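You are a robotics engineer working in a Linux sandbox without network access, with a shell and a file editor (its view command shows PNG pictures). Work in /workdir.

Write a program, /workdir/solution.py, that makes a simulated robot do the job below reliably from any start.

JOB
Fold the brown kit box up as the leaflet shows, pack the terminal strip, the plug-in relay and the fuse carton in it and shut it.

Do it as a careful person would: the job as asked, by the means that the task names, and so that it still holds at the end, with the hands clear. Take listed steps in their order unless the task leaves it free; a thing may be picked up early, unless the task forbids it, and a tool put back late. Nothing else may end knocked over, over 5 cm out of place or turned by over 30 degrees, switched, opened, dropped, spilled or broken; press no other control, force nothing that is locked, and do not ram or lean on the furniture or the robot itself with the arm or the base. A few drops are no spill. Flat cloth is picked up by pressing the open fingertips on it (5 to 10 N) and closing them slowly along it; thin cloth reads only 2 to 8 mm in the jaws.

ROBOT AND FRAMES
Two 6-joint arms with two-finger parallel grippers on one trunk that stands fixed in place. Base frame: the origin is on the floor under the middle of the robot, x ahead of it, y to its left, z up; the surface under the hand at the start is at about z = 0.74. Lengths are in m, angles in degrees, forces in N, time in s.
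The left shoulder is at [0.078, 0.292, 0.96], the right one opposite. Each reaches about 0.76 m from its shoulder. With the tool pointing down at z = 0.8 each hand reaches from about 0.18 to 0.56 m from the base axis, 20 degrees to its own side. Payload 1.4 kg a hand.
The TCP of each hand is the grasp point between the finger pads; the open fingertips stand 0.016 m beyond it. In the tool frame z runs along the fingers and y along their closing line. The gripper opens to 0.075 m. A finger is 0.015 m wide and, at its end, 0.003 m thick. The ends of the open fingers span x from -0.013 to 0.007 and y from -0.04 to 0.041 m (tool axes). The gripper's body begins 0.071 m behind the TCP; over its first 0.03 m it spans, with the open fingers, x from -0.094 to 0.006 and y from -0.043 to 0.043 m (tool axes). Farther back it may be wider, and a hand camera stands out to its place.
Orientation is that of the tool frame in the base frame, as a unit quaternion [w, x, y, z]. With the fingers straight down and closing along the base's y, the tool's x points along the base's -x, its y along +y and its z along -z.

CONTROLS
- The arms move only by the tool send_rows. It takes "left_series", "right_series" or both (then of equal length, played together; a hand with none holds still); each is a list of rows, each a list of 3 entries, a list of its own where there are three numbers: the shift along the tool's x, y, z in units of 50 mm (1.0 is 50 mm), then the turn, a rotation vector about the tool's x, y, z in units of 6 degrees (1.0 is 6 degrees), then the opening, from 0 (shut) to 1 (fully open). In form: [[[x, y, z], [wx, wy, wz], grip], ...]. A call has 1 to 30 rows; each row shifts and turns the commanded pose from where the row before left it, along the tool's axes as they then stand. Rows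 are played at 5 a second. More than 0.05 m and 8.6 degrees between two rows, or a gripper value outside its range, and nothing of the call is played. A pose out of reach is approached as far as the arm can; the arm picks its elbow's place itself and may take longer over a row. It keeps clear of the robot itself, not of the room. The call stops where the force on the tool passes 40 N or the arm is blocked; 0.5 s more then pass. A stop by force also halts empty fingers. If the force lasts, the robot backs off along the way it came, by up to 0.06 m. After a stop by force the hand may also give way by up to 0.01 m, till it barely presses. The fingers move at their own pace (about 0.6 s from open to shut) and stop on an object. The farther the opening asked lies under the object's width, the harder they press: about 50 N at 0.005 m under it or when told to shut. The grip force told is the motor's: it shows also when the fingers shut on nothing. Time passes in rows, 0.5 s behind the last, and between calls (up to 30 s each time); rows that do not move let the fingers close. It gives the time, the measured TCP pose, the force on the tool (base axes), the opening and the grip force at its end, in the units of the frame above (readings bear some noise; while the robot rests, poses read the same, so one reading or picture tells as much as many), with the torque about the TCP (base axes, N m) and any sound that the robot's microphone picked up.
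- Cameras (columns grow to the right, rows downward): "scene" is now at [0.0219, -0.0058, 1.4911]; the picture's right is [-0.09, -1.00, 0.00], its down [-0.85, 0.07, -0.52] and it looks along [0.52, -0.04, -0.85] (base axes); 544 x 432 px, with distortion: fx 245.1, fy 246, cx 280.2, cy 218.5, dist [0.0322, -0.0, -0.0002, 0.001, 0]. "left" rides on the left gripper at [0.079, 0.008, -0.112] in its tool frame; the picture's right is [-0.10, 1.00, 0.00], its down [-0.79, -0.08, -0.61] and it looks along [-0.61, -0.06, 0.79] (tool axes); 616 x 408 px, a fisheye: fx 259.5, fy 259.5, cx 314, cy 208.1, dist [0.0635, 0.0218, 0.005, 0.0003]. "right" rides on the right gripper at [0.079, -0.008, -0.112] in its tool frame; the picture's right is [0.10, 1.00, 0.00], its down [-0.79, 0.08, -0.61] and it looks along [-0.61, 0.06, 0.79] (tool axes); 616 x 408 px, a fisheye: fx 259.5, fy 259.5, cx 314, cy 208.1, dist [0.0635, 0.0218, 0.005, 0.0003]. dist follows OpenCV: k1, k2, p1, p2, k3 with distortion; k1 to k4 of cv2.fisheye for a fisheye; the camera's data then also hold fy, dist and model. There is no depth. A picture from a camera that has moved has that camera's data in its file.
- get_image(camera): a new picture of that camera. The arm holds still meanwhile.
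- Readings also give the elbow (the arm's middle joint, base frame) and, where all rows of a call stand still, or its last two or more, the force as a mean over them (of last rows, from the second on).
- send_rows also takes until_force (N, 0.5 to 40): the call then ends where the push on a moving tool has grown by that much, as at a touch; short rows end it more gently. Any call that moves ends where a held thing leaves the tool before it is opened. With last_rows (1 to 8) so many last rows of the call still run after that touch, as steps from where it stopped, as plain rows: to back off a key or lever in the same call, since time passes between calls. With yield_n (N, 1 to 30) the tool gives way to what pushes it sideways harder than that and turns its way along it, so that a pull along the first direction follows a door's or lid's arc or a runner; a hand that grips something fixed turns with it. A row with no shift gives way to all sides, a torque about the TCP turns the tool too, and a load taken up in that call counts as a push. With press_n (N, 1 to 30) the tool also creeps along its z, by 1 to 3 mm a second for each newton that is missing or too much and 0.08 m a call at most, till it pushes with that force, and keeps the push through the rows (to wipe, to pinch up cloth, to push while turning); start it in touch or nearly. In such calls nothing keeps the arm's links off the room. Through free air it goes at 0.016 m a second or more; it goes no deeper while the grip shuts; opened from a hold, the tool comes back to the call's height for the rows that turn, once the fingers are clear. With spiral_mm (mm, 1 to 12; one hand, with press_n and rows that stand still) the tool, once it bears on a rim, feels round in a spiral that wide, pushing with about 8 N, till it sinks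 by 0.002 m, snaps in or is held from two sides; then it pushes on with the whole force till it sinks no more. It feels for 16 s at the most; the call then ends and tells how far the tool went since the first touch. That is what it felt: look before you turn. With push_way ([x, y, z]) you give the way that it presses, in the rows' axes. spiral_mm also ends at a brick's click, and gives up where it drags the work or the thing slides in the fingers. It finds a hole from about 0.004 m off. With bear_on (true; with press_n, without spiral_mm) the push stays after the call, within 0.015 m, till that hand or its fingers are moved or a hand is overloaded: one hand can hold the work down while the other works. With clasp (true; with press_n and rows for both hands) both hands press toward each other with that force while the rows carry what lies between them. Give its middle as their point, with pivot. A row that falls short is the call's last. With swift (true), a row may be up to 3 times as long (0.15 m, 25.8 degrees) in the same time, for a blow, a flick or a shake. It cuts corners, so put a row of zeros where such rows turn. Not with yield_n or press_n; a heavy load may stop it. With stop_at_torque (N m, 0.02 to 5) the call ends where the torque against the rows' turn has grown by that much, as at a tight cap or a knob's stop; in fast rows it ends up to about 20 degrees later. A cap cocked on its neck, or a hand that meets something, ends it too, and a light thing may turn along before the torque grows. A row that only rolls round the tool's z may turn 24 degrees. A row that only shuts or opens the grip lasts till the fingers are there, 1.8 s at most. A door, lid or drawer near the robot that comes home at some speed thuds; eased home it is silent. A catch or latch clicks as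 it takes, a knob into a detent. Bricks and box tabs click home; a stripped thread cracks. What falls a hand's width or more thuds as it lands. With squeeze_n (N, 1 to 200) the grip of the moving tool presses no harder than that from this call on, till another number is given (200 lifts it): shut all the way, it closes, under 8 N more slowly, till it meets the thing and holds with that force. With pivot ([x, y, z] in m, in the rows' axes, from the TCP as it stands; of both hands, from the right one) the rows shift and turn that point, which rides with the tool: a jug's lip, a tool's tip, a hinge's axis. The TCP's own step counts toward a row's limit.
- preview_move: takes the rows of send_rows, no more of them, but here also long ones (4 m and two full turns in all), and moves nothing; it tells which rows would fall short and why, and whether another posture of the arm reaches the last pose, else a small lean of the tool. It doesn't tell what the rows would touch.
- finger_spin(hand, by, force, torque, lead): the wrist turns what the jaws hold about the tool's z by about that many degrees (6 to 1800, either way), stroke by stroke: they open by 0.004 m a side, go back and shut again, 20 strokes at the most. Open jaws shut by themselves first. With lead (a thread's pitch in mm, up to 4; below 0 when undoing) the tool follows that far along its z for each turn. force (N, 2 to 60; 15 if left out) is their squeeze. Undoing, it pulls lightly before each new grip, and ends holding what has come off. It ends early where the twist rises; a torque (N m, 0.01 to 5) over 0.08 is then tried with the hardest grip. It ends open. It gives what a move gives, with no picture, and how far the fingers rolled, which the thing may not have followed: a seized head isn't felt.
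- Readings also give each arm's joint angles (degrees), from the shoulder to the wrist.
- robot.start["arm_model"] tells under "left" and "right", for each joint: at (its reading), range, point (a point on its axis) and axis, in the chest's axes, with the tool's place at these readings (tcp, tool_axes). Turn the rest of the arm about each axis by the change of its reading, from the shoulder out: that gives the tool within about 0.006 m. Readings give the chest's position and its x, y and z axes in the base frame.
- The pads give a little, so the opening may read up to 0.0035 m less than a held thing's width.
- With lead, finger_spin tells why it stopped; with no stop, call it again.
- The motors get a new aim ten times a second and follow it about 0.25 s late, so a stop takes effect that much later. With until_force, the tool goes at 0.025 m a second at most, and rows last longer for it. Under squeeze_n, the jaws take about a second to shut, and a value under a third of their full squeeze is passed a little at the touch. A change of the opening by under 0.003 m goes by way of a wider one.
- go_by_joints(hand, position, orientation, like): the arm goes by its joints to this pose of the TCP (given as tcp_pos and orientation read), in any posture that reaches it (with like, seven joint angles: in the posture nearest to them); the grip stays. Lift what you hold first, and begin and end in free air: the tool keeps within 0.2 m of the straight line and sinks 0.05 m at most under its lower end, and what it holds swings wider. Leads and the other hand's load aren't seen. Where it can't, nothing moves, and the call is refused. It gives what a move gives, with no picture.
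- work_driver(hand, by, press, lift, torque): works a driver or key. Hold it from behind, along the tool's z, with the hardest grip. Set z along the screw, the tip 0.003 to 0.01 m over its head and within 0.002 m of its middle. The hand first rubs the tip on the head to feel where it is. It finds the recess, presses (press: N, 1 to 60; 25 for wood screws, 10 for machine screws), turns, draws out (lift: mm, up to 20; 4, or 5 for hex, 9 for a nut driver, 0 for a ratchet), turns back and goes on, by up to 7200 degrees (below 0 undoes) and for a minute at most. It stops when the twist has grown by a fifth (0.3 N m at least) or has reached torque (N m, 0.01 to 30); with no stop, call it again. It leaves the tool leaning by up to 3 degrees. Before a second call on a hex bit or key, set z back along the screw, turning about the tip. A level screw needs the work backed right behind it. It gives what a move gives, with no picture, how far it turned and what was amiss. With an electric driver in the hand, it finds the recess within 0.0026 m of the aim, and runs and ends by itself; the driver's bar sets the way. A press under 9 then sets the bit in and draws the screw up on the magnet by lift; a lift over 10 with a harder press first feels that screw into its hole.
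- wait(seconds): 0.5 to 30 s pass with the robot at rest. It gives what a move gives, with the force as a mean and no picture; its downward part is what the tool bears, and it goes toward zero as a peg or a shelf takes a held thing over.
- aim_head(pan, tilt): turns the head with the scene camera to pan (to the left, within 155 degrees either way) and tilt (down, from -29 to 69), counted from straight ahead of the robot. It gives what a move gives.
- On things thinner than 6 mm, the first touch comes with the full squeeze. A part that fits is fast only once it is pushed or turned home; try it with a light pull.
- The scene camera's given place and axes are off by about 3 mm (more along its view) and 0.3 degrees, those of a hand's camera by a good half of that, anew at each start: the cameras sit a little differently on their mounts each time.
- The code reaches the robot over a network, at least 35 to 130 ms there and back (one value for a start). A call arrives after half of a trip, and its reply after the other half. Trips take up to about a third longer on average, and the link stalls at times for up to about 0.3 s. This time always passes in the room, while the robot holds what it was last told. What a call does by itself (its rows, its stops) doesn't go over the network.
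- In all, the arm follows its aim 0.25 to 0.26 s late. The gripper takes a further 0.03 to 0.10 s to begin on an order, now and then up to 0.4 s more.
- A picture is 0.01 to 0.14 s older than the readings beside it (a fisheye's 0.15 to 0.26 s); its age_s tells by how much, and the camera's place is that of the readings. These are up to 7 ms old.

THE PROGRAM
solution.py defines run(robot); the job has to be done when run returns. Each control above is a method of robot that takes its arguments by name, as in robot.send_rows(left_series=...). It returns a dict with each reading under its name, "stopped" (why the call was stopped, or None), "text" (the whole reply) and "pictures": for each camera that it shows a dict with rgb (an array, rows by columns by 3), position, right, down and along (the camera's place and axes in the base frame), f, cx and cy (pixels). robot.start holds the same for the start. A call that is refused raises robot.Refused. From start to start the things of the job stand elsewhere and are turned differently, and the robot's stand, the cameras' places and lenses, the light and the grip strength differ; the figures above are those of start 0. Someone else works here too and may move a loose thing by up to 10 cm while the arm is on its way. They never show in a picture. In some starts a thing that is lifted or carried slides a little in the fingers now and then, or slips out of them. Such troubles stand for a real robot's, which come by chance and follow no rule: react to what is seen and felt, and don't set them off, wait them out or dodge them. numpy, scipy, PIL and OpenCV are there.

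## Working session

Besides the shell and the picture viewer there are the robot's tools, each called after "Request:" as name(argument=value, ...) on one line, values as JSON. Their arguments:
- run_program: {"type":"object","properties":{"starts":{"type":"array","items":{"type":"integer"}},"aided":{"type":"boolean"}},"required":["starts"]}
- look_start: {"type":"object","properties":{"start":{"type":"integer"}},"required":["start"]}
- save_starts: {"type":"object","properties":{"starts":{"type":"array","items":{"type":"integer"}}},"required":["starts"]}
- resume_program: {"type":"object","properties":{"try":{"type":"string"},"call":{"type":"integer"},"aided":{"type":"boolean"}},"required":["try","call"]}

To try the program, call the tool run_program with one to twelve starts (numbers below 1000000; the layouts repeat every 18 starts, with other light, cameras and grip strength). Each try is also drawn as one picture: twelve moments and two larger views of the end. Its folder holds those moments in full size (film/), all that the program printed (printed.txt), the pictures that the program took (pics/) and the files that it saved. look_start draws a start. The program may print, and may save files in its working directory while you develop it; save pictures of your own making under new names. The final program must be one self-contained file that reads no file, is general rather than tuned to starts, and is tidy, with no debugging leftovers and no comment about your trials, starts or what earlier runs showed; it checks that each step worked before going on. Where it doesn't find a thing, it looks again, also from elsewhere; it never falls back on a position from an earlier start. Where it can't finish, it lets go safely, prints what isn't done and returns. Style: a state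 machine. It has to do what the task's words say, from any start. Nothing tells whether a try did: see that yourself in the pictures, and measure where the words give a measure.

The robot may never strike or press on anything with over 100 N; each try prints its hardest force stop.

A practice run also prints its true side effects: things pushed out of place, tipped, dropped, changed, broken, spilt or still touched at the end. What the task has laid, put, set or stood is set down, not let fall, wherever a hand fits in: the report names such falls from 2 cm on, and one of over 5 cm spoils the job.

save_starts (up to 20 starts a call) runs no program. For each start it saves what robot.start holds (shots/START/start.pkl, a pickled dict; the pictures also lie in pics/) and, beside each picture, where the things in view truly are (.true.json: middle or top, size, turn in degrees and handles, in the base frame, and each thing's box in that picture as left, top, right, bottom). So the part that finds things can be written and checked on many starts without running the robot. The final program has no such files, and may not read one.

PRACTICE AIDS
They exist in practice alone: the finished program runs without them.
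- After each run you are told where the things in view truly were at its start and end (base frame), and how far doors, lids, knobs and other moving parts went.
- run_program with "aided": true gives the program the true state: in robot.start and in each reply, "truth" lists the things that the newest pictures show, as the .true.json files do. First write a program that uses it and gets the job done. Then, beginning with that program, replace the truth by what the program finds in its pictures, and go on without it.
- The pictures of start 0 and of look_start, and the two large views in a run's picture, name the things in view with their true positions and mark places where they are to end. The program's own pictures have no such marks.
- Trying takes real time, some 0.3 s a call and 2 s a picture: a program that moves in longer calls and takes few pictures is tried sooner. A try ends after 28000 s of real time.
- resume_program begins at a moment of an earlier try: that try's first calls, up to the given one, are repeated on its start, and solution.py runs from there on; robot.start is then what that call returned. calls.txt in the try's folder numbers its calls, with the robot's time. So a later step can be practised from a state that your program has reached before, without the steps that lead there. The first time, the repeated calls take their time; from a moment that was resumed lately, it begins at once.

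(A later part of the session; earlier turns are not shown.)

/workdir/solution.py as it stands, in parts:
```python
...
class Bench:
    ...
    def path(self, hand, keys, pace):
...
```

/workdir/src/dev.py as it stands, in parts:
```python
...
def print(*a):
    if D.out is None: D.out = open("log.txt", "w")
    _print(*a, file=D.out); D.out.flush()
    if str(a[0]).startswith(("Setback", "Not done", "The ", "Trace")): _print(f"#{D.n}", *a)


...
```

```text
truly, at the start (base frame, m): brown kit box middle [0.407, 0.043, 0.741], turned -146.0 degrees; terminal strip middle [0.661, 0.222, 0.75], turned 11.0 degrees; brown kit box inside top [0.407, 0.041, 0.743], turned -146.0 degrees; plug-in relay middle [0.411, 0.31, 0.75], turned -68.0 degrees; fuse carton middle [0.481, -0.348, 0.75], turned 71.0 degrees; brown kit box right back ear middle [0.369, -0.109, 0.741], turned to 0.0 degrees (shut 90.0, open 0.0); brown kit box right side middle [0.31, -0.022, 0.741], turned to 0.0 degrees (shut 90.0, open 0.0); brown kit box right lid wing middle [0.436, -0.19, 0.741], turned to 0.0 degrees (shut 90.0, open 0.0); brown kit box back wall middle [0.465, -0.045, 0.741], turned to -0.0 degrees (shut 90.0, open 0.0); brown kit box wall top middle [0.332, 0.153, 0.741], turned to -0.0 degrees (shut 90.0, open 0.0); brown kit box inner wall middle [0.317, 0.176, 0.741], turned to 0.0 degrees (shut 90.0, open 0.0); brown kit box front wall middle [0.348, 0.131, 0.741], turned to -0.0 degrees (shut 90.0, open 0.0); brown kit box right front ear middle [0.251, 0.068, 0.741], turned to -0.0 degrees (shut 90.0, open 0.0); brown kit box lid middle [0.521, -0.128, 0.741], turned to 0.0 degrees (shut 90.0, open 0.0); brown kit box left front ear middle [0.443, 0.196, 0.741],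 turned to -0.0 degrees (shut 90.0, open 0.0); brown kit box left side middle [0.503, 0.107, 0.741], turned to 0.0 degrees (shut 90.0, open 0.0)
truly, at the end (base frame, m): brown kit box middle [0.42, 0.058, 0.741], turned 179.0 degrees; brown kit box inside top [0.42, 0.056, 0.743], turned 179.0 degrees; brown kit box wall top middle [0.422, 0.136, 0.79], turned to 81.9 degrees (shut 90.0, open 0.0); brown kit box front wall middle [0.422, 0.139, 0.766], turned to 89.5 degrees (shut 90.0, open 0.0); brown kit box inner wall middle [0.422, 0.132, 0.767], turned to 97.2 degrees (shut 90.0, open 0.0); brown kit box right side middle [0.329, 0.06, 0.766], turned to 89.7 degrees (shut 90.0, open 0.0); brown kit box right lid wing middle [0.335, 0.055, 0.768], turned to 96.0 degrees (shut 90.0, open 0.0); brown kit box lid middle [0.42, 0.051, 0.786], turned to 94.8 degrees (shut 90.0, open 0.0); brown kit box right back ear middle [0.354, -0.019, 0.766], turned to 91.1 degrees (shut 90.0, open 0.0); brown kit box back wall middle [0.418, -0.025, 0.766], turned to 87.7 degrees (shut 90.0, open 0.0)
truly, parts that move: brown kit box right back ear turns from 90 (shut) to 0 (open) degrees: 0 at the start, -38.7 to 157.6 on the way, 91.1 at the end; brown kit box right side turns from 90 (shut) to 0 (open) degrees: 0 at the start, 0 to 149.1 on the way, 89.7 at the end; brown kit box right lid wing turns from 90 (shut) to 0 (open) degrees: 0 at the start, 0 to 160.3 on the way, 96 at the end; brown kit box back wall turns from 90 (shut) to 0 (open) degrees: -0 at the start, -0.7 to 90.7 on the way, 87.7 at the end; brown kit box wall top turns from 90 (shut) to 0 (open) degrees: -0 at the start, -0 to 97.4 on the way, 81.9 at the end; brown kit box inner wall turns from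 90 (shut) to 0 (open) degrees: 0 at the start, 0 to 110.5 on the way, 97.2 at the end; brown kit box front wall turns from 90 (shut) to 0 (open) degrees: -0 at the start, -0.1 to 90.7 on the way, 89.5 at the end; brown kit box right front ear turns from 90 (shut) to 0 (open) degrees: -0 at the start, -38.7 to 146.1 on the way, 89.6 at the end
Setback while raising the sides: the box is not where it was
The box is folded, packed and shut.

start 89: the program ran to its end; ended at 2061 s after 1155 calls; force stops 0; side effects: none; picture: runs/074_start89/film.png
truly, at the start (base frame, m): brown kit box middle [0.474, -0.143, 0.741], turned -25.0 degrees; terminal strip middle [0.617, 0.302, 0.75], turned -91.0 degrees; brown kit box inside top [0.475, -0.141, 0.743], turned -25.0 degrees; plug-in relay middle [0.534, 0.384, 0.75], turned -99.0 degrees; fuse carton middle [0.627, -0.397, 0.75], turned 137.0 degrees; brown kit box inner wall middle [0.406, -0.287, 0.741], turned to 0.0 degrees (shut 90.0, open 0.0); brown kit box wall top middle [0.418, -0.263, 0.741], turned to -0.0 degrees (shut 90.0, open 0.0); brown kit box left front ear middle [0.324, -0.191, 0.741], turned to -0.0 degrees (shut 90.0, open 0.0); brown kit box front wall middle [0.429, -0.238, 0.741], turned to -0.0 degrees (shut 90.0, open 0.0); brown kit box right front ear middle [0.533, -0.289, 0.741], turned to -0.0 degrees (shut 90.0, open 0.0)
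truly, at the end (base frame, m): brown kit box middle [0.404, -0.037, 0.741], turned 2.0 degrees; terminal strip middle [0.396, -0.026, 0.753], turned 92.0 degrees; brown kit box inside top [0.404, -0.035, 0.743], turned 2.0 degrees; plug-in relay middle [0.355, -0.033, 0.753], turned 92.0 degrees; fuse carton middle [0.445, -0.03, 0.753], turned -88.0 degrees; brown kit box left front ear middle [0.344, -0.117, 0.766], turned to 89.6 degrees (shut 90.0, open 0.0); brown kit box wall top middle [0.406, -0.115, 0.79], turned to 80.7 degrees (shut 90.0, open 0.0); brown kit box front wall middle [0.406, -0.119, 0.766], turned to 89.5 degrees (shut 90.0, open 0.0); brown kit box inner wall middle [0.406, -0.112, 0.767], turned to 98.4 degrees (shut 90.0, open 0.0); brown kit box left side middle [0.312, -0.04, 0.766], turned to 89.6 degrees (shut 90.0, open 0.0); brown kit box left lid wing middle [0.318, -0.035, 0.768], turned to 94.2 degrees (shut 90.0, open 0.0); brown kit box lid middle [0.404, -0.03, 0.787], turned to 94.4 degrees (shut 90.0, open 0.0); brown kit box left back ear middle [0.337, 0.04, 0.766], turned to 89.4 degrees (shut 90.0, open 0.0); brown kit box back wall middle [0.401, 0.046, 0.766], turned to 87.5 degrees (shut 90.0, open 0.0)
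truly, parts that move: brown kit box inner wall turns from 90 (shut) to 0 (open) degrees: 0 at the start, -0.1 to 110.1 on the way, 98.4 at the end; brown kit box wall top turns from 90 (shut) to 0 (open) degrees: -0 at the start, -0 to 97.5 on the way, 80.7 at the end; brown kit box left front ear turns from 90 (shut) to 0 (open) degrees: -0 at the start, -40.6 to 145.8 on the way, 89.6 at the end; brown kit box front wall turns from 90 (shut) to 0 (open) degrees: -0 at the start, -0.1 to 90.6 on the way, 89.5 at the end; brown kit box right front ear turns from 90 (shut) to 0 (open) degrees: -0 at the start, -27.8 to 145.7 on the way, 89.6 at the end; brown kit box left side turns from 90 (shut) to 0 (open) degrees: 0 at the start, 0 to 149.6 on the way, 89.6 at the end; brown kit box left lid wing turns from 90 (shut) to 0 (open) degrees: 0 at the start, -0.2 to 157.9 on the way, 94.2 at the end; brown kit box right side turns from 90 (shut) to 0 (open) degrees: 0 at the start, 0 to 147.8 on the way, 89.6 at the end
Setback while raising the sides: a pose is out of reach
The box is folded, packed and shut.

start 99: the program ran to its end; ended at 1863 s after 1018 calls; force stops 1, the hardest at 40 N; side effects: none; picture: runs/074_start99/film.png
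truly, at the start (base frame, m): brown kit box middle [0.349, -0.072, 0.741], turned -150.0 degrees; terminal strip middle [0.581, 0.129, 0.75], turned 85.0 degrees; brown kit box inside top [0.349, -0.074, 0.743], turned -150.0 degrees; plug-in relay middle [0.464, 0.182, 0.75], turned 6.0 degrees; fuse carton middle [0.357, -0.458, 0.75], turned 92.0 degrees; brown kit box right back ear middle [0.3, -0.221, 0.741], turned to 0.0 degrees (shut 90.0, open 0.0); brown kit box right lid wing middle [0.361, -0.306, 0.741], turned to 0.0 degrees (shut 90.0, open 0.0); brown kit box back wall middle [0.401, -0.164, 0.741], turned to -0.0 degrees (shut 90.0, open 0.0); brown kit box right side middle [0.248, -0.13, 0.741], turned to 0.0 degrees (shut 90.0, open 0.0); brown kit box lid middle [0.451, -0.251, 0.741], turned to 0.0 degrees (shut 90.0, open 0.0); brown kit box lid flap middle [0.498, -0.335, 0.741], turned to 0.0 degrees (shut 90.0, open 0.0); brown kit box left back ear middle [0.501, -0.106, 0.741], turned to 0.0 degrees (shut 90.0, open 0.0); brown kit box right front ear middle [0.195, -0.036, 0.741], turned to -0.0 degrees (shut 90.0, open 0.0); brown kit box left lid wing middle [0.544, -0.202, 0.741], turned to 0.0 degrees (shut 90.0, open 0.0); brown kit box front wall middle [0.296, 0.02, 0.741], turned to -0.0 degrees (shut 90.0, open 0.0); brown kit box left side middle [0.449, -0.015, 0.741], turned to 0.0 degrees (shut 90.0, open 0.0)
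truly, at the end (base frame, m): brown kit box middle [0.398, 0.049, 0.741], turned 179.0 degrees; brown kit box inside top [0.398, 0.047, 0.743], turned 179.0 degrees; brown kit box wall top middle [0.4, 0.128, 0.79], turned to 80.1 degrees (shut 90.0, open 0.0); brown kit box front wall middle [0.4, 0.131, 0.766], turned to 89.5 degrees (shut 90.0, open 0.0); brown kit box inner wall middle [0.399, 0.124, 0.767], turned to 98.9 degrees (shut 90.0, open 0.0); brown kit box lid flap middle [0.399, 0.119, 0.765], turned to 85.5 degrees (shut 90.0, open 0.0); brown kit box right side middle [0.306, 0.051, 0.766], turned to 89.6 degrees (shut 90.0, open 0.0); brown kit box right lid wing middle [0.312, 0.047, 0.769], turned to 95.6 degrees (shut 90.0, open 0.0); brown kit box lid middle [0.397, 0.042, 0.787], turned to 94.2 degrees (shut 90.0, open 0.0); brown kit box right back ear middle [0.331, -0.027, 0.766], turned to 90.6 degrees (shut 90.0, open 0.0)
truly, parts that move: brown kit box right back ear turns from 90 (shut) to 0 (open) degrees: 0 at the start, -29.6 to 158.6 on the way, 90.6 at the end; brown kit box right lid wing turns from 90 (shut) to 0 (open) degrees: 0 at the start, 0 to 159.9 on the way, 95.6 at the end; brown kit box back wall turns from 90 (shut) to 0 (open) degrees: -0 at the start, -0.8 to 90.7 on the way, 87.6 at the end; brown kit box right side turns from 90 (shut) to 0 (open) degrees: 0 at the start, 0 to 147.1 on the way, 89.6 at the end; brown kit box lid turns from 90 (shut) to 0 (open) degrees: 0 at the start, -0.7 to 94.2 on the way, 94.2 at the end; brown kit box lid flap turns from 90 (shut) to 0 (open) degrees: 0 at the start, 0 to 101.9 on the way, 85.5 at the end; brown kit box left back ear turns from 90 (shut) to 0 (open)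 degrees: 0 at the start, -27.5 to 158.1 on the way, 90.6 at the end; brown kit box right front ear turns from 90 (shut) to 0 (open) degrees: -0 at the start, -29.7 to 146.3 on the way, 89.6 at the end
Setback while raising the sides: stopped in row 1 (left hand): the force on the tool passed its limit at 40 N (the readings are from after the stop); the commanded pose is now the measured one
The box is folded, packed and shut.

start 94: the program ran to its end; ended at 1912 s after 1043 calls; force stops 0; side effects: none; picture: runs/074_start94/film.png
truly, at the start (base frame, m): brown kit box middle [0.35, 0.092, 0.741], turned -26.0 degrees; terminal strip middle [0.462, 0.495, 0.75], turned 166.0 degrees; brown kit box inside top [0.351, 0.093, 0.743], turned -26.0 degrees; plug-in relay middle [0.303, 0.435, 0.75], turned 138.0 degrees; fuse carton middle [0.379, -0.28, 0.75], turned 147.0 degrees; brown kit box wall top middle [0.291, -0.028, 0.741], turned to -0.0 degrees (shut 90.0, open 0.0); brown kit box front wall middle [0.303, -0.003, 0.741], turned to -0.0 degrees (shut 90.0, open 0.0); brown kit box inner wall middle [0.279, -0.052, 0.741], turned to 0.0 degrees (shut 90.0, open 0.0); brown kit box left back ear middle [0.293, 0.237, 0.741], turned to 0.0 degrees (shut 90.0, open 0.0); brown kit box left front ear middle [0.199, 0.047, 0.741], turned to -0.0 degrees (shut 90.0, open 0.0); brown kit box left lid wing middle [0.349, 0.326, 0.741], turned to 0.0 degrees (shut 90.0, open 0.0); brown kit box right front ear middle [0.406, -0.056, 0.741], turned to -0.0 degrees (shut 90.0, open 0.0); brown kit box left side middle [0.247, 0.143, 0.741], turned to 0.0 degrees (shut 90.0, open 0.0); brown kit box back wall middle [0.397, 0.186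, 0.741], turned to -0.0 degrees (shut 90.0, open 0.0); brown kit box lid middle [0.442, 0.277, 0.741], turned to 0.0 degrees (shut 90.0, open 0.0); brown kit box right side middle [0.454, 0.04, 0.741], turned to 0.0 degrees (shut 90.0, open 0.0)
truly, at the end (base frame, m): brown kit box middle [0.402, -0.042, 0.741], turned 2.0 degrees; terminal strip middle [0.394, -0.031, 0.753], turned 92.0 degrees; brown kit box inside top [0.402, -0.04, 0.743], turned 2.0 degrees; plug-in relay middle [0.352, -0.034, 0.753], turned 92.0 degrees; fuse carton middle [0.443, -0.036, 0.753], turned -88.0 degrees; brown kit box left front ear middle [0.342, -0.122, 0.766], turned to 89.6 degrees (shut 90.0, open 0.0); brown kit box wall top middle [0.405, -0.12, 0.79], turned to 80.6 degrees (shut 90.0, open 0.0); brown kit box front wall middle [0.405, -0.123, 0.766], turned to 89.5 degrees (shut 90.0, open 0.0); brown kit box inner wall middle [0.405, -0.116, 0.767], turned to 98.4 degrees (shut 90.0, open 0.0); brown kit box right front ear middle [0.467, -0.117, 0.766], turned to 89.6 degrees (shut 90.0, open 0.0); brown kit box left side middle [0.31, -0.045, 0.766], turned to 89.8 degrees (shut 90.0, open 0.0); brown kit box left lid wing middle [0.316, -0.04, 0.769], turned to 95.4 degrees (shut 90.0, open 0.0); brown kit box left back ear middle [0.334, 0.034, 0.766], turned to 90.2 degrees (shut 90.0, open 0.0); brown kit box lid middle [0.401, -0.035, 0.787], turned to 94.3 degrees (shut 90.0, open 0.0); brown kit box back wall middle [0.399, 0.041, 0.766], turned to 87.6 degrees (shut 90.0, open 0.0)
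truly, parts that move: brown kit box wall top turns from 90 (shut) to 0 (open) degrees: -0 at the start, -0.1 to 97.5 on the way, 80.6 at the end; brown kit box front wall turns from 90 (shut) to 0 (open) degrees: -0 at the start, -0.2 to 90.6 on the way, 89.5 at the end; brown kit box inner wall turns from 90 (shut) to 0 (open) degrees: 0 at the start, -0.1 to 100.6 on the way, 98.4 at the end; brown kit box left back ear turns from 90 (shut) to 0 (open) degrees: 0 at the start, -63 to 159.8 on the way, 90.2 at the end; brown kit box left front ear turns from 90 (shut) to 0 (open) degrees: -0 at the start, -63.1 to 149.9 on the way, 89.6 at the end; brown kit box left lid wing turns from 90 (shut) to 0 (open) degrees: 0 at the start, 0 to 159.5 on the way, 95.4 at the end; brown kit box right front ear turns from 90 (shut) to 0 (open) degrees: -0 at the start, -25.9 to 145.6 on the way, 89.6 at the end; brown kit box left side turns from 90 (shut) to 0 (open) degrees: 0 at the start, 0 to 156 on the way, 89.8 at the end
The box is folded, packed and shut.

start 90: the program ran to its end; ended at 1790 s after 1038 calls; force stops 0; side effects: none; picture: runs/074_start90/film.png
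truly, at the start (base frame, m): brown kit box middle [0.431, 0.054, 0.741], turned -157.0 degrees; terminal strip middle [0.385, 0.279, 0.75], turned -168.0 degrees; brown kit box inside top [0.432, 0.052, 0.743], turned -157.0 degrees; plug-in relay middle [0.653, 0.136, 0.75], turned -153.0 degrees; fuse carton middle [0.504, -0.406, 0.75], turned -38.0 degrees; brown kit box right front ear middle [0.283, 0.108, 0.741], turned to -0.0 degrees (shut 90.0, open 0.0); brown kit box right back ear middle [0.365, -0.088, 0.741], turned to 0.0 degrees (shut 90.0, open 0.0); brown kit box front wall middle [0.391, 0.151, 0.741], turned to -0.0 degrees (shut 90.0, open 0.0); brown kit box wall top middle [0.38, 0.177, 0.741], turned to -0.0 degrees (shut 90.0, open 0.0); brown kit box inner wall middle [0.37, 0.202, 0.741], turned to 0.0 degrees (shut 90.0, open 0.0); brown kit box right side middle [0.325, 0.009, 0.741], turned to 0.0 degrees (shut 90.0, open 0.0); brown kit box right lid wing middle [0.415, -0.18, 0.741], turned to 0.0 degrees (shut 90.0, open 0.0); brown kit box back wall middle [0.472, -0.044, 0.741], turned to -0.0 degrees (shut 90.0, open 0.0); brown kit box lid middle [0.511, -0.137, 0.741], turned to 0.0 degrees (shut 90.0, open 0.0); brown kit box left front ear middle [0.497, 0.197, 0.741], turned to -0.0 degrees (shut 90.0, open 0.0); brown kit box left side middle [0.538, 0.098, 0.741], turned to 0.0 degrees (shut 90.0, open 0.0)
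truly, at the end (base frame, m): brown kit box middle [0.413, 0.042, 0.741], turned 179.0 degrees; brown kit box inside top [0.413, 0.041, 0.743], turned 179.0 degrees; brown kit box wall top middle [0.415, 0.121, 0.79], turned to 80.9 degrees (shut 90.0, open 0.0); brown kit box front wall middle [0.415, 0.124, 0.766], turned to 89.5 degrees (shut 90.0, open 0.0); brown kit box inner wall middle [0.415, 0.117, 0.767], turned to 98.2 degrees (shut 90.0, open 0.0); brown kit box right side middle [0.322, 0.044, 0.766], turned to 89.7 degrees (shut 90.0, open 0.0); brown kit box right lid wing middle [0.329, 0.039, 0.768], turned to 96.7 degrees (shut 90.0, open 0.0); brown kit box right back ear middle [0.347, -0.035, 0.766], turned to 89.4 degrees (shut 90.0, open 0.0); brown kit box lid middle [0.413, 0.035, 0.786], turned to 94.9 degrees (shut 90.0, open 0.0); brown kit box back wall middle [0.412, -0.04, 0.766], turned to 87.5 degrees (shut 90.0, open 0.0)
truly, parts that move: brown kit box right front ear turns from 90 (shut) to 0 (open) degrees: -0 at the start, -27.9 to 145.4 on the way, 89.6 at the end; brown kit box right back ear turns from 90 (shut) to 0 (open) degrees: 0 at the start, -27.9 to 159.2 on the way, 89.4 at the end; brown kit box front wall turns from 90 (shut) to 0 (open) degrees: -0 at the start, -0.1 to 90.6 on the way, 89.5 at the end; brown kit box wall top turns from 90 (shut) to 0 (open) degrees: -0 at the start, -0 to 98.2 on the way, 80.9 at the end; brown kit box inner wall turns from 90 (shut) to 0 (open) degrees: 0 at the start, 0 to 109.3 on the way, 98.2 at the end; brown kit box right side turns from 90 (shut) to 0 (open) degrees: 0 at the start, 0 to 146.5 on the way, 89.7 at the end; brown kit box right lid wing turns from 90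 (shut) to 0 (open) degrees: 0 at the start, 0 to 162.5 on the way, 96.7 at the end; brown kit box back wall turns from 90 (shut) to 0 (open) degrees: -0 at the start, -1.3 to 90.7 on the way, 87.5 at the end
The box is folded, packed and shut.

start 103: the program ran to its end; ended at 1714 s after 985 calls; force stops 0; side effects: none; picture: runs/074_start103/film.png
truly, at the start (base frame, m): brown kit box middle [0.357, 0.029, 0.741], turned -148.0 degrees; terminal strip middle [0.541, 0.273, 0.75], turned -151.0 degrees; brown kit box inside top [0.358, 0.028, 0.743], turned -148.0 degrees; plug-in relay middle [0.394, 0.4, 0.75], turned 94.0 degrees; fuse carton middle [0.639, -0.394, 0.75], turned 8.0 degrees; brown kit box right back ear middle [0.314, -0.121, 0.741], turned to 0.0 degrees (shut 90.0, open 0.0); brown kit box left front ear middle [0.398, 0.181, 0.741], turned to -0.0 degrees (shut 90.0, open 0.0); brown kit box inner wall middle [0.272, 0.165, 0.741], turned to 0.0 degrees (shut 90.0, open 0.0); brown kit box wall top middle [0.286, 0.142, 0.741], turned to -0.0 degrees (shut 90.0, open 0.0); brown kit box front wall middle [0.301, 0.119, 0.741], turned to -0.0 degrees (shut 90.0, open 0.0); brown kit box right side middle [0.258, -0.032, 0.741], turned to 0.0 degrees (shut 90.0, open 0.0); brown kit box right lid wing middle [0.378, -0.205, 0.741], turned to 0.0 degrees (shut 90.0, open 0.0); brown kit box back wall middle [0.413, -0.061, 0.741], turned to -0.0 degrees (shut 90.0, open 0.0); brown kit box lid middle [0.466, -0.146, 0.741], turned to 0.0 degrees (shut 90.0, open 0.0); brown kit box left side middle [0.455, 0.09, 0.741], turned to 0.0 degrees (shut 90.0, open 0.0); brown kit box right front ear middle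 [0.202, 0.059, 0.741], turned to -0.0 degrees (shut 90.0, open 0.0)
truly, at the end (base frame, m): brown kit box middle [0.392, 0.057, 0.741], turned -179.0 degrees; brown kit box inside top [0.392, 0.056, 0.743], turned -179.0 degrees; brown kit box wall top middle [0.391, 0.136, 0.79], turned to 80.8 degrees (shut 90.0, open 0.0); brown kit box front wall middle [0.391, 0.139, 0.766], turned to 89.5 degrees (shut 90.0, open 0.0); brown kit box inner wall middle [0.391, 0.132, 0.767], turned to 98.2 degrees (shut 90.0, open 0.0); brown kit box lid flap middle [0.391, 0.127, 0.767], turned to 86.1 degrees (shut 90.0, open 0.0); brown kit box right side middle [0.301, 0.056, 0.766], turned to 89.4 degrees (shut 90.0, open 0.0); brown kit box right lid wing middle [0.307, 0.052, 0.77], turned to 96.3 degrees (shut 90.0, open 0.0); brown kit box lid middle [0.392, 0.05, 0.788], turned to 93.6 degrees (shut 90.0, open 0.0); brown kit box right back ear middle [0.329, -0.022, 0.766], turned to 89.4 degrees (shut 90.0, open 0.0); brown kit box back wall middle [0.394, -0.025, 0.766], turned to 87.4 degrees (shut 90.0, open 0.0)
truly, parts that move: brown kit box right back ear turns from 90 (shut) to 0 (open) degrees: 0 at the start, -27 to 158.8 on the way, 89.4 at the end; brown kit box left front ear turns from 90 (shut) to 0 (open) degrees: -0 at the start, -27.8 to 145.9 on the way, 89.6 at the end; brown kit box inner wall turns from 90 (shut) to 0 (open) degrees: 0 at the start, 0 to 107.4 on the way, 98.2 at the end; brown kit box wall top turns from 90 (shut) to 0 (open) degrees: -0 at the start, -0 to 97.7 on the way, 80.8 at the end; brown kit box front wall turns from 90 (shut) to 0 (open) degrees: -0 at the start, -0.1 to 90.6 on the way, 89.5 at the end;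 brown kit box right side turns from 90 (shut) to 0 (open) degrees: 0 at the start, 0 to 145.8 on the way, 89.4 at the end; brown kit box right lid wing turns from 90 (shut) to 0 (open) degrees: 0 at the start, 0 to 161 on the way, 96.3 at the end; brown kit box back wall turns from 90 (shut) to 0 (open) degrees: -0 at the start, -1.9 to 90.7 on the way, 87.4 at the end
The box is folded, packed and shut.
```

```bash
cd /workdir; cmp solution.py runs/074_start95/solution.py && echo same_as_tried; python3 - <<'EOF'
import glob,cv2,numpy as np,os
S=(95,93,96,98,101,102,87,89,99,94,90,103)
num=lambda f:int(os.path.basename(f).split('_')[0])
T=[];E=[]
for s in S:
    F=sorted([f for f in glob.glob(f'runs/074_start{s}/pics/*.png') if 'scene' not in f],key=num)
    best=None
    for f in F[-(50 if s==102 else 24):]:
        im=cv2.imread(f); h=cv2.cvtColor(im,cv2.COLOR_BGR2HSV)
        blue=((h[...,0]>100)&(h[...,0]<125)&(h[...,1]>120)&(h[...,2]>35)).sum(); org=((h[...,0]<11)&(h[...,1]>150)&(h[...,2]>80)).sum()
        if blue>500 and org>250: best=f
    im=cv2.imread(best or F[-12]); im=cv2.resize(im[:340,90:530],None,fx=.85,fy=.85); cv2.putText(im,f'{s}:{os.path.basename(best or "none")}',(4,18),0,.6,(255,255,255),2); T.append(im)
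    im=cv2.imread(F[-1]); im=cv2.resize(im,(374,248)); cv2.putText(im,f'{s}:{os.path.basename(F[-1])}',(4,18),0,.6,(255,255,255),2); E.append(im)
grid=lambda T:np.vstack([np.hstack(T[i:i+4]) for i in range(0,len(T),4)])
cv2.imwrite('w/p.png',grid(T)); cv2.imwrite('w/e.png',grid(E))
F=sorted(glob.glob('runs/074_start95/pics/*.png'),key=num); G=[f for f in F if num(f)>900]
print(len(G),[os.path.basename(f)[:-4] for f in G][::6])
T=[]
for f in G[:8]+G[30:34]:
    im=cv2.resize(cv2.imread(f),(374,248)); cv2.putText(im,os.path.basename(f),(4,18),0,.6,(255,255,255),2); T.append(im)
cv2.imwrite('w/q.png',grid(T))
EOF
```

```text
same_as_tried
72 ['912_left', '967_left', '1012_left', '1072_left', '1123_left', '1171_left', '1231_left', '1288_left', '1352_left', '1419_left', '1485_right', '1550_left']
```

View /workdir/w/p.png

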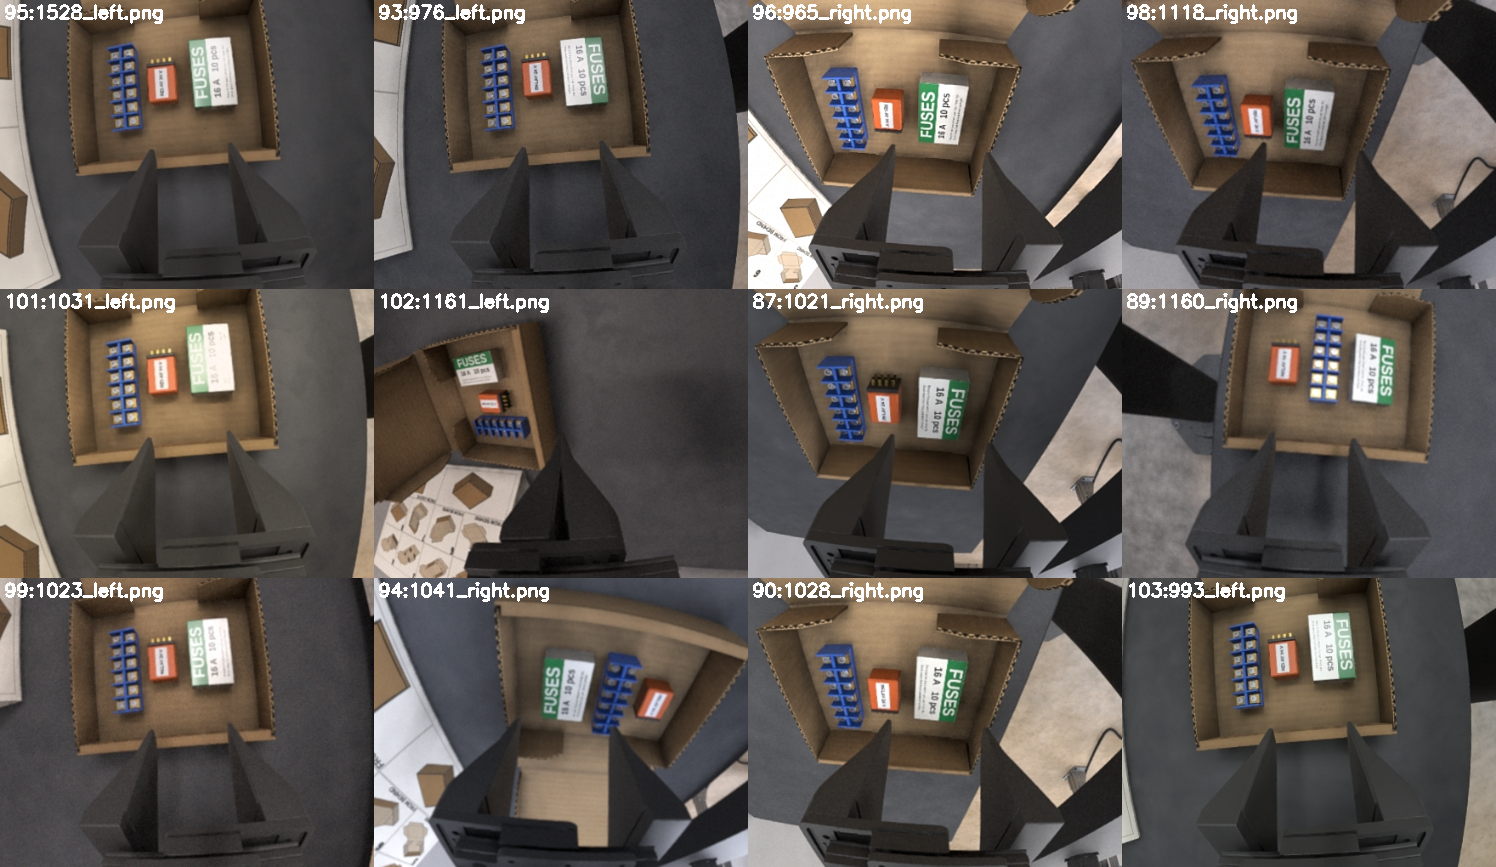

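View /workdir/w/e.png

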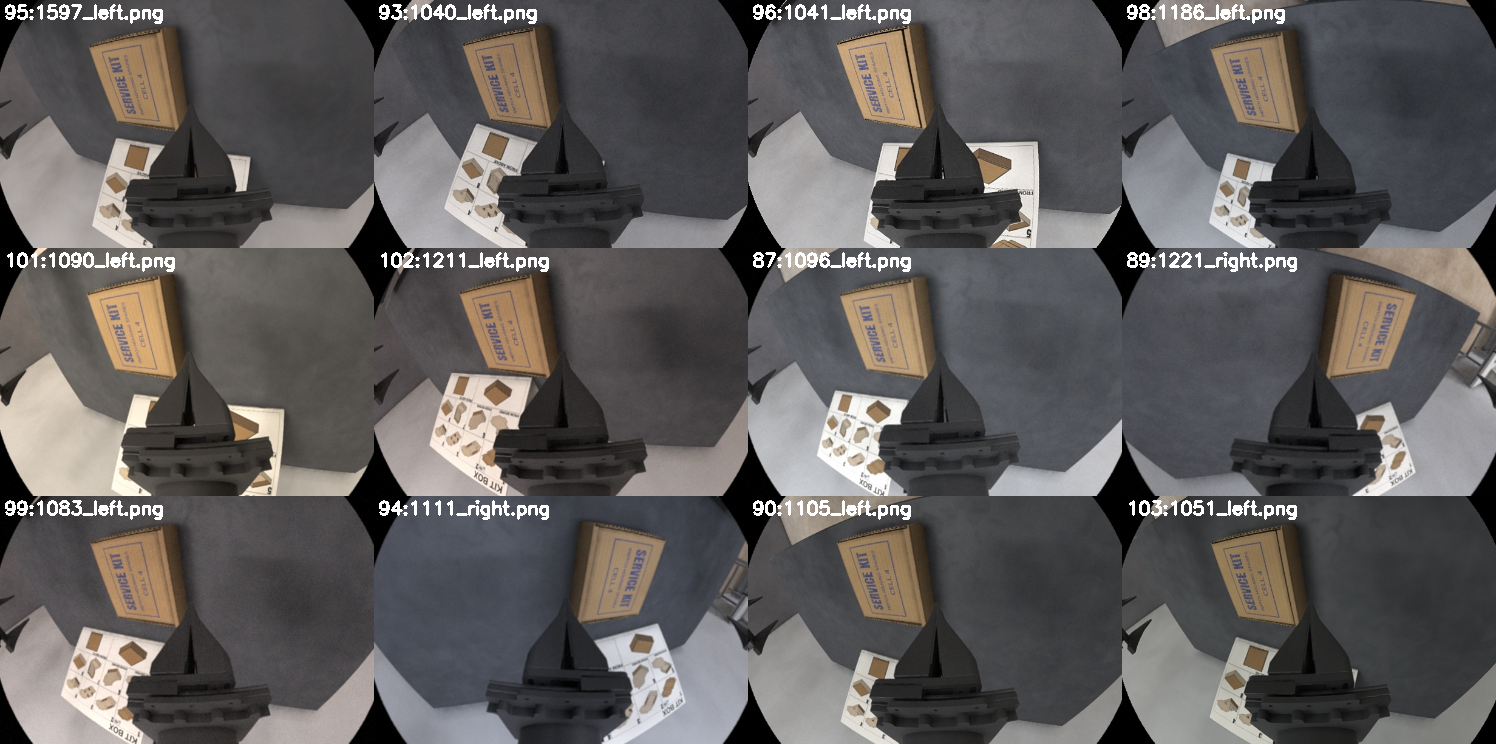

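View /workdir/w/q.png

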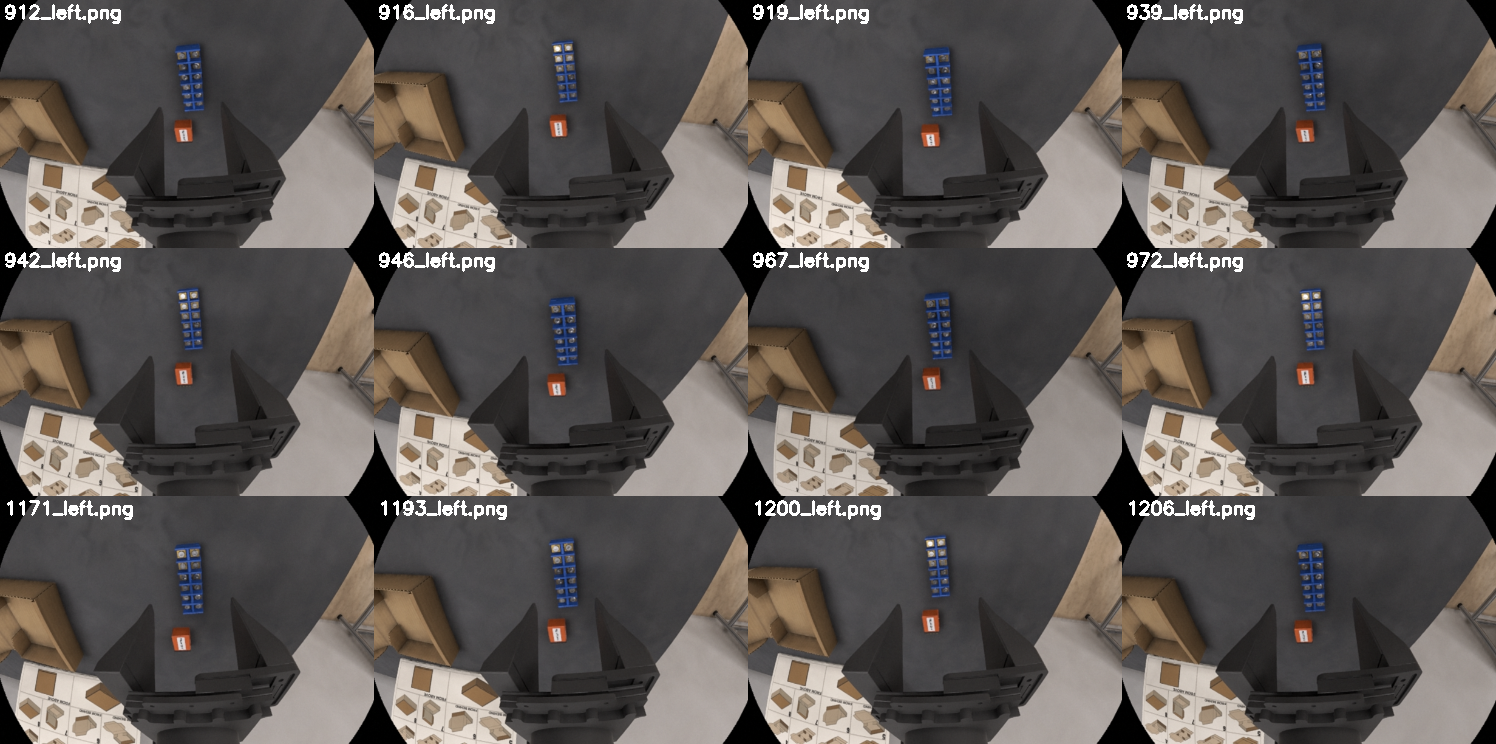

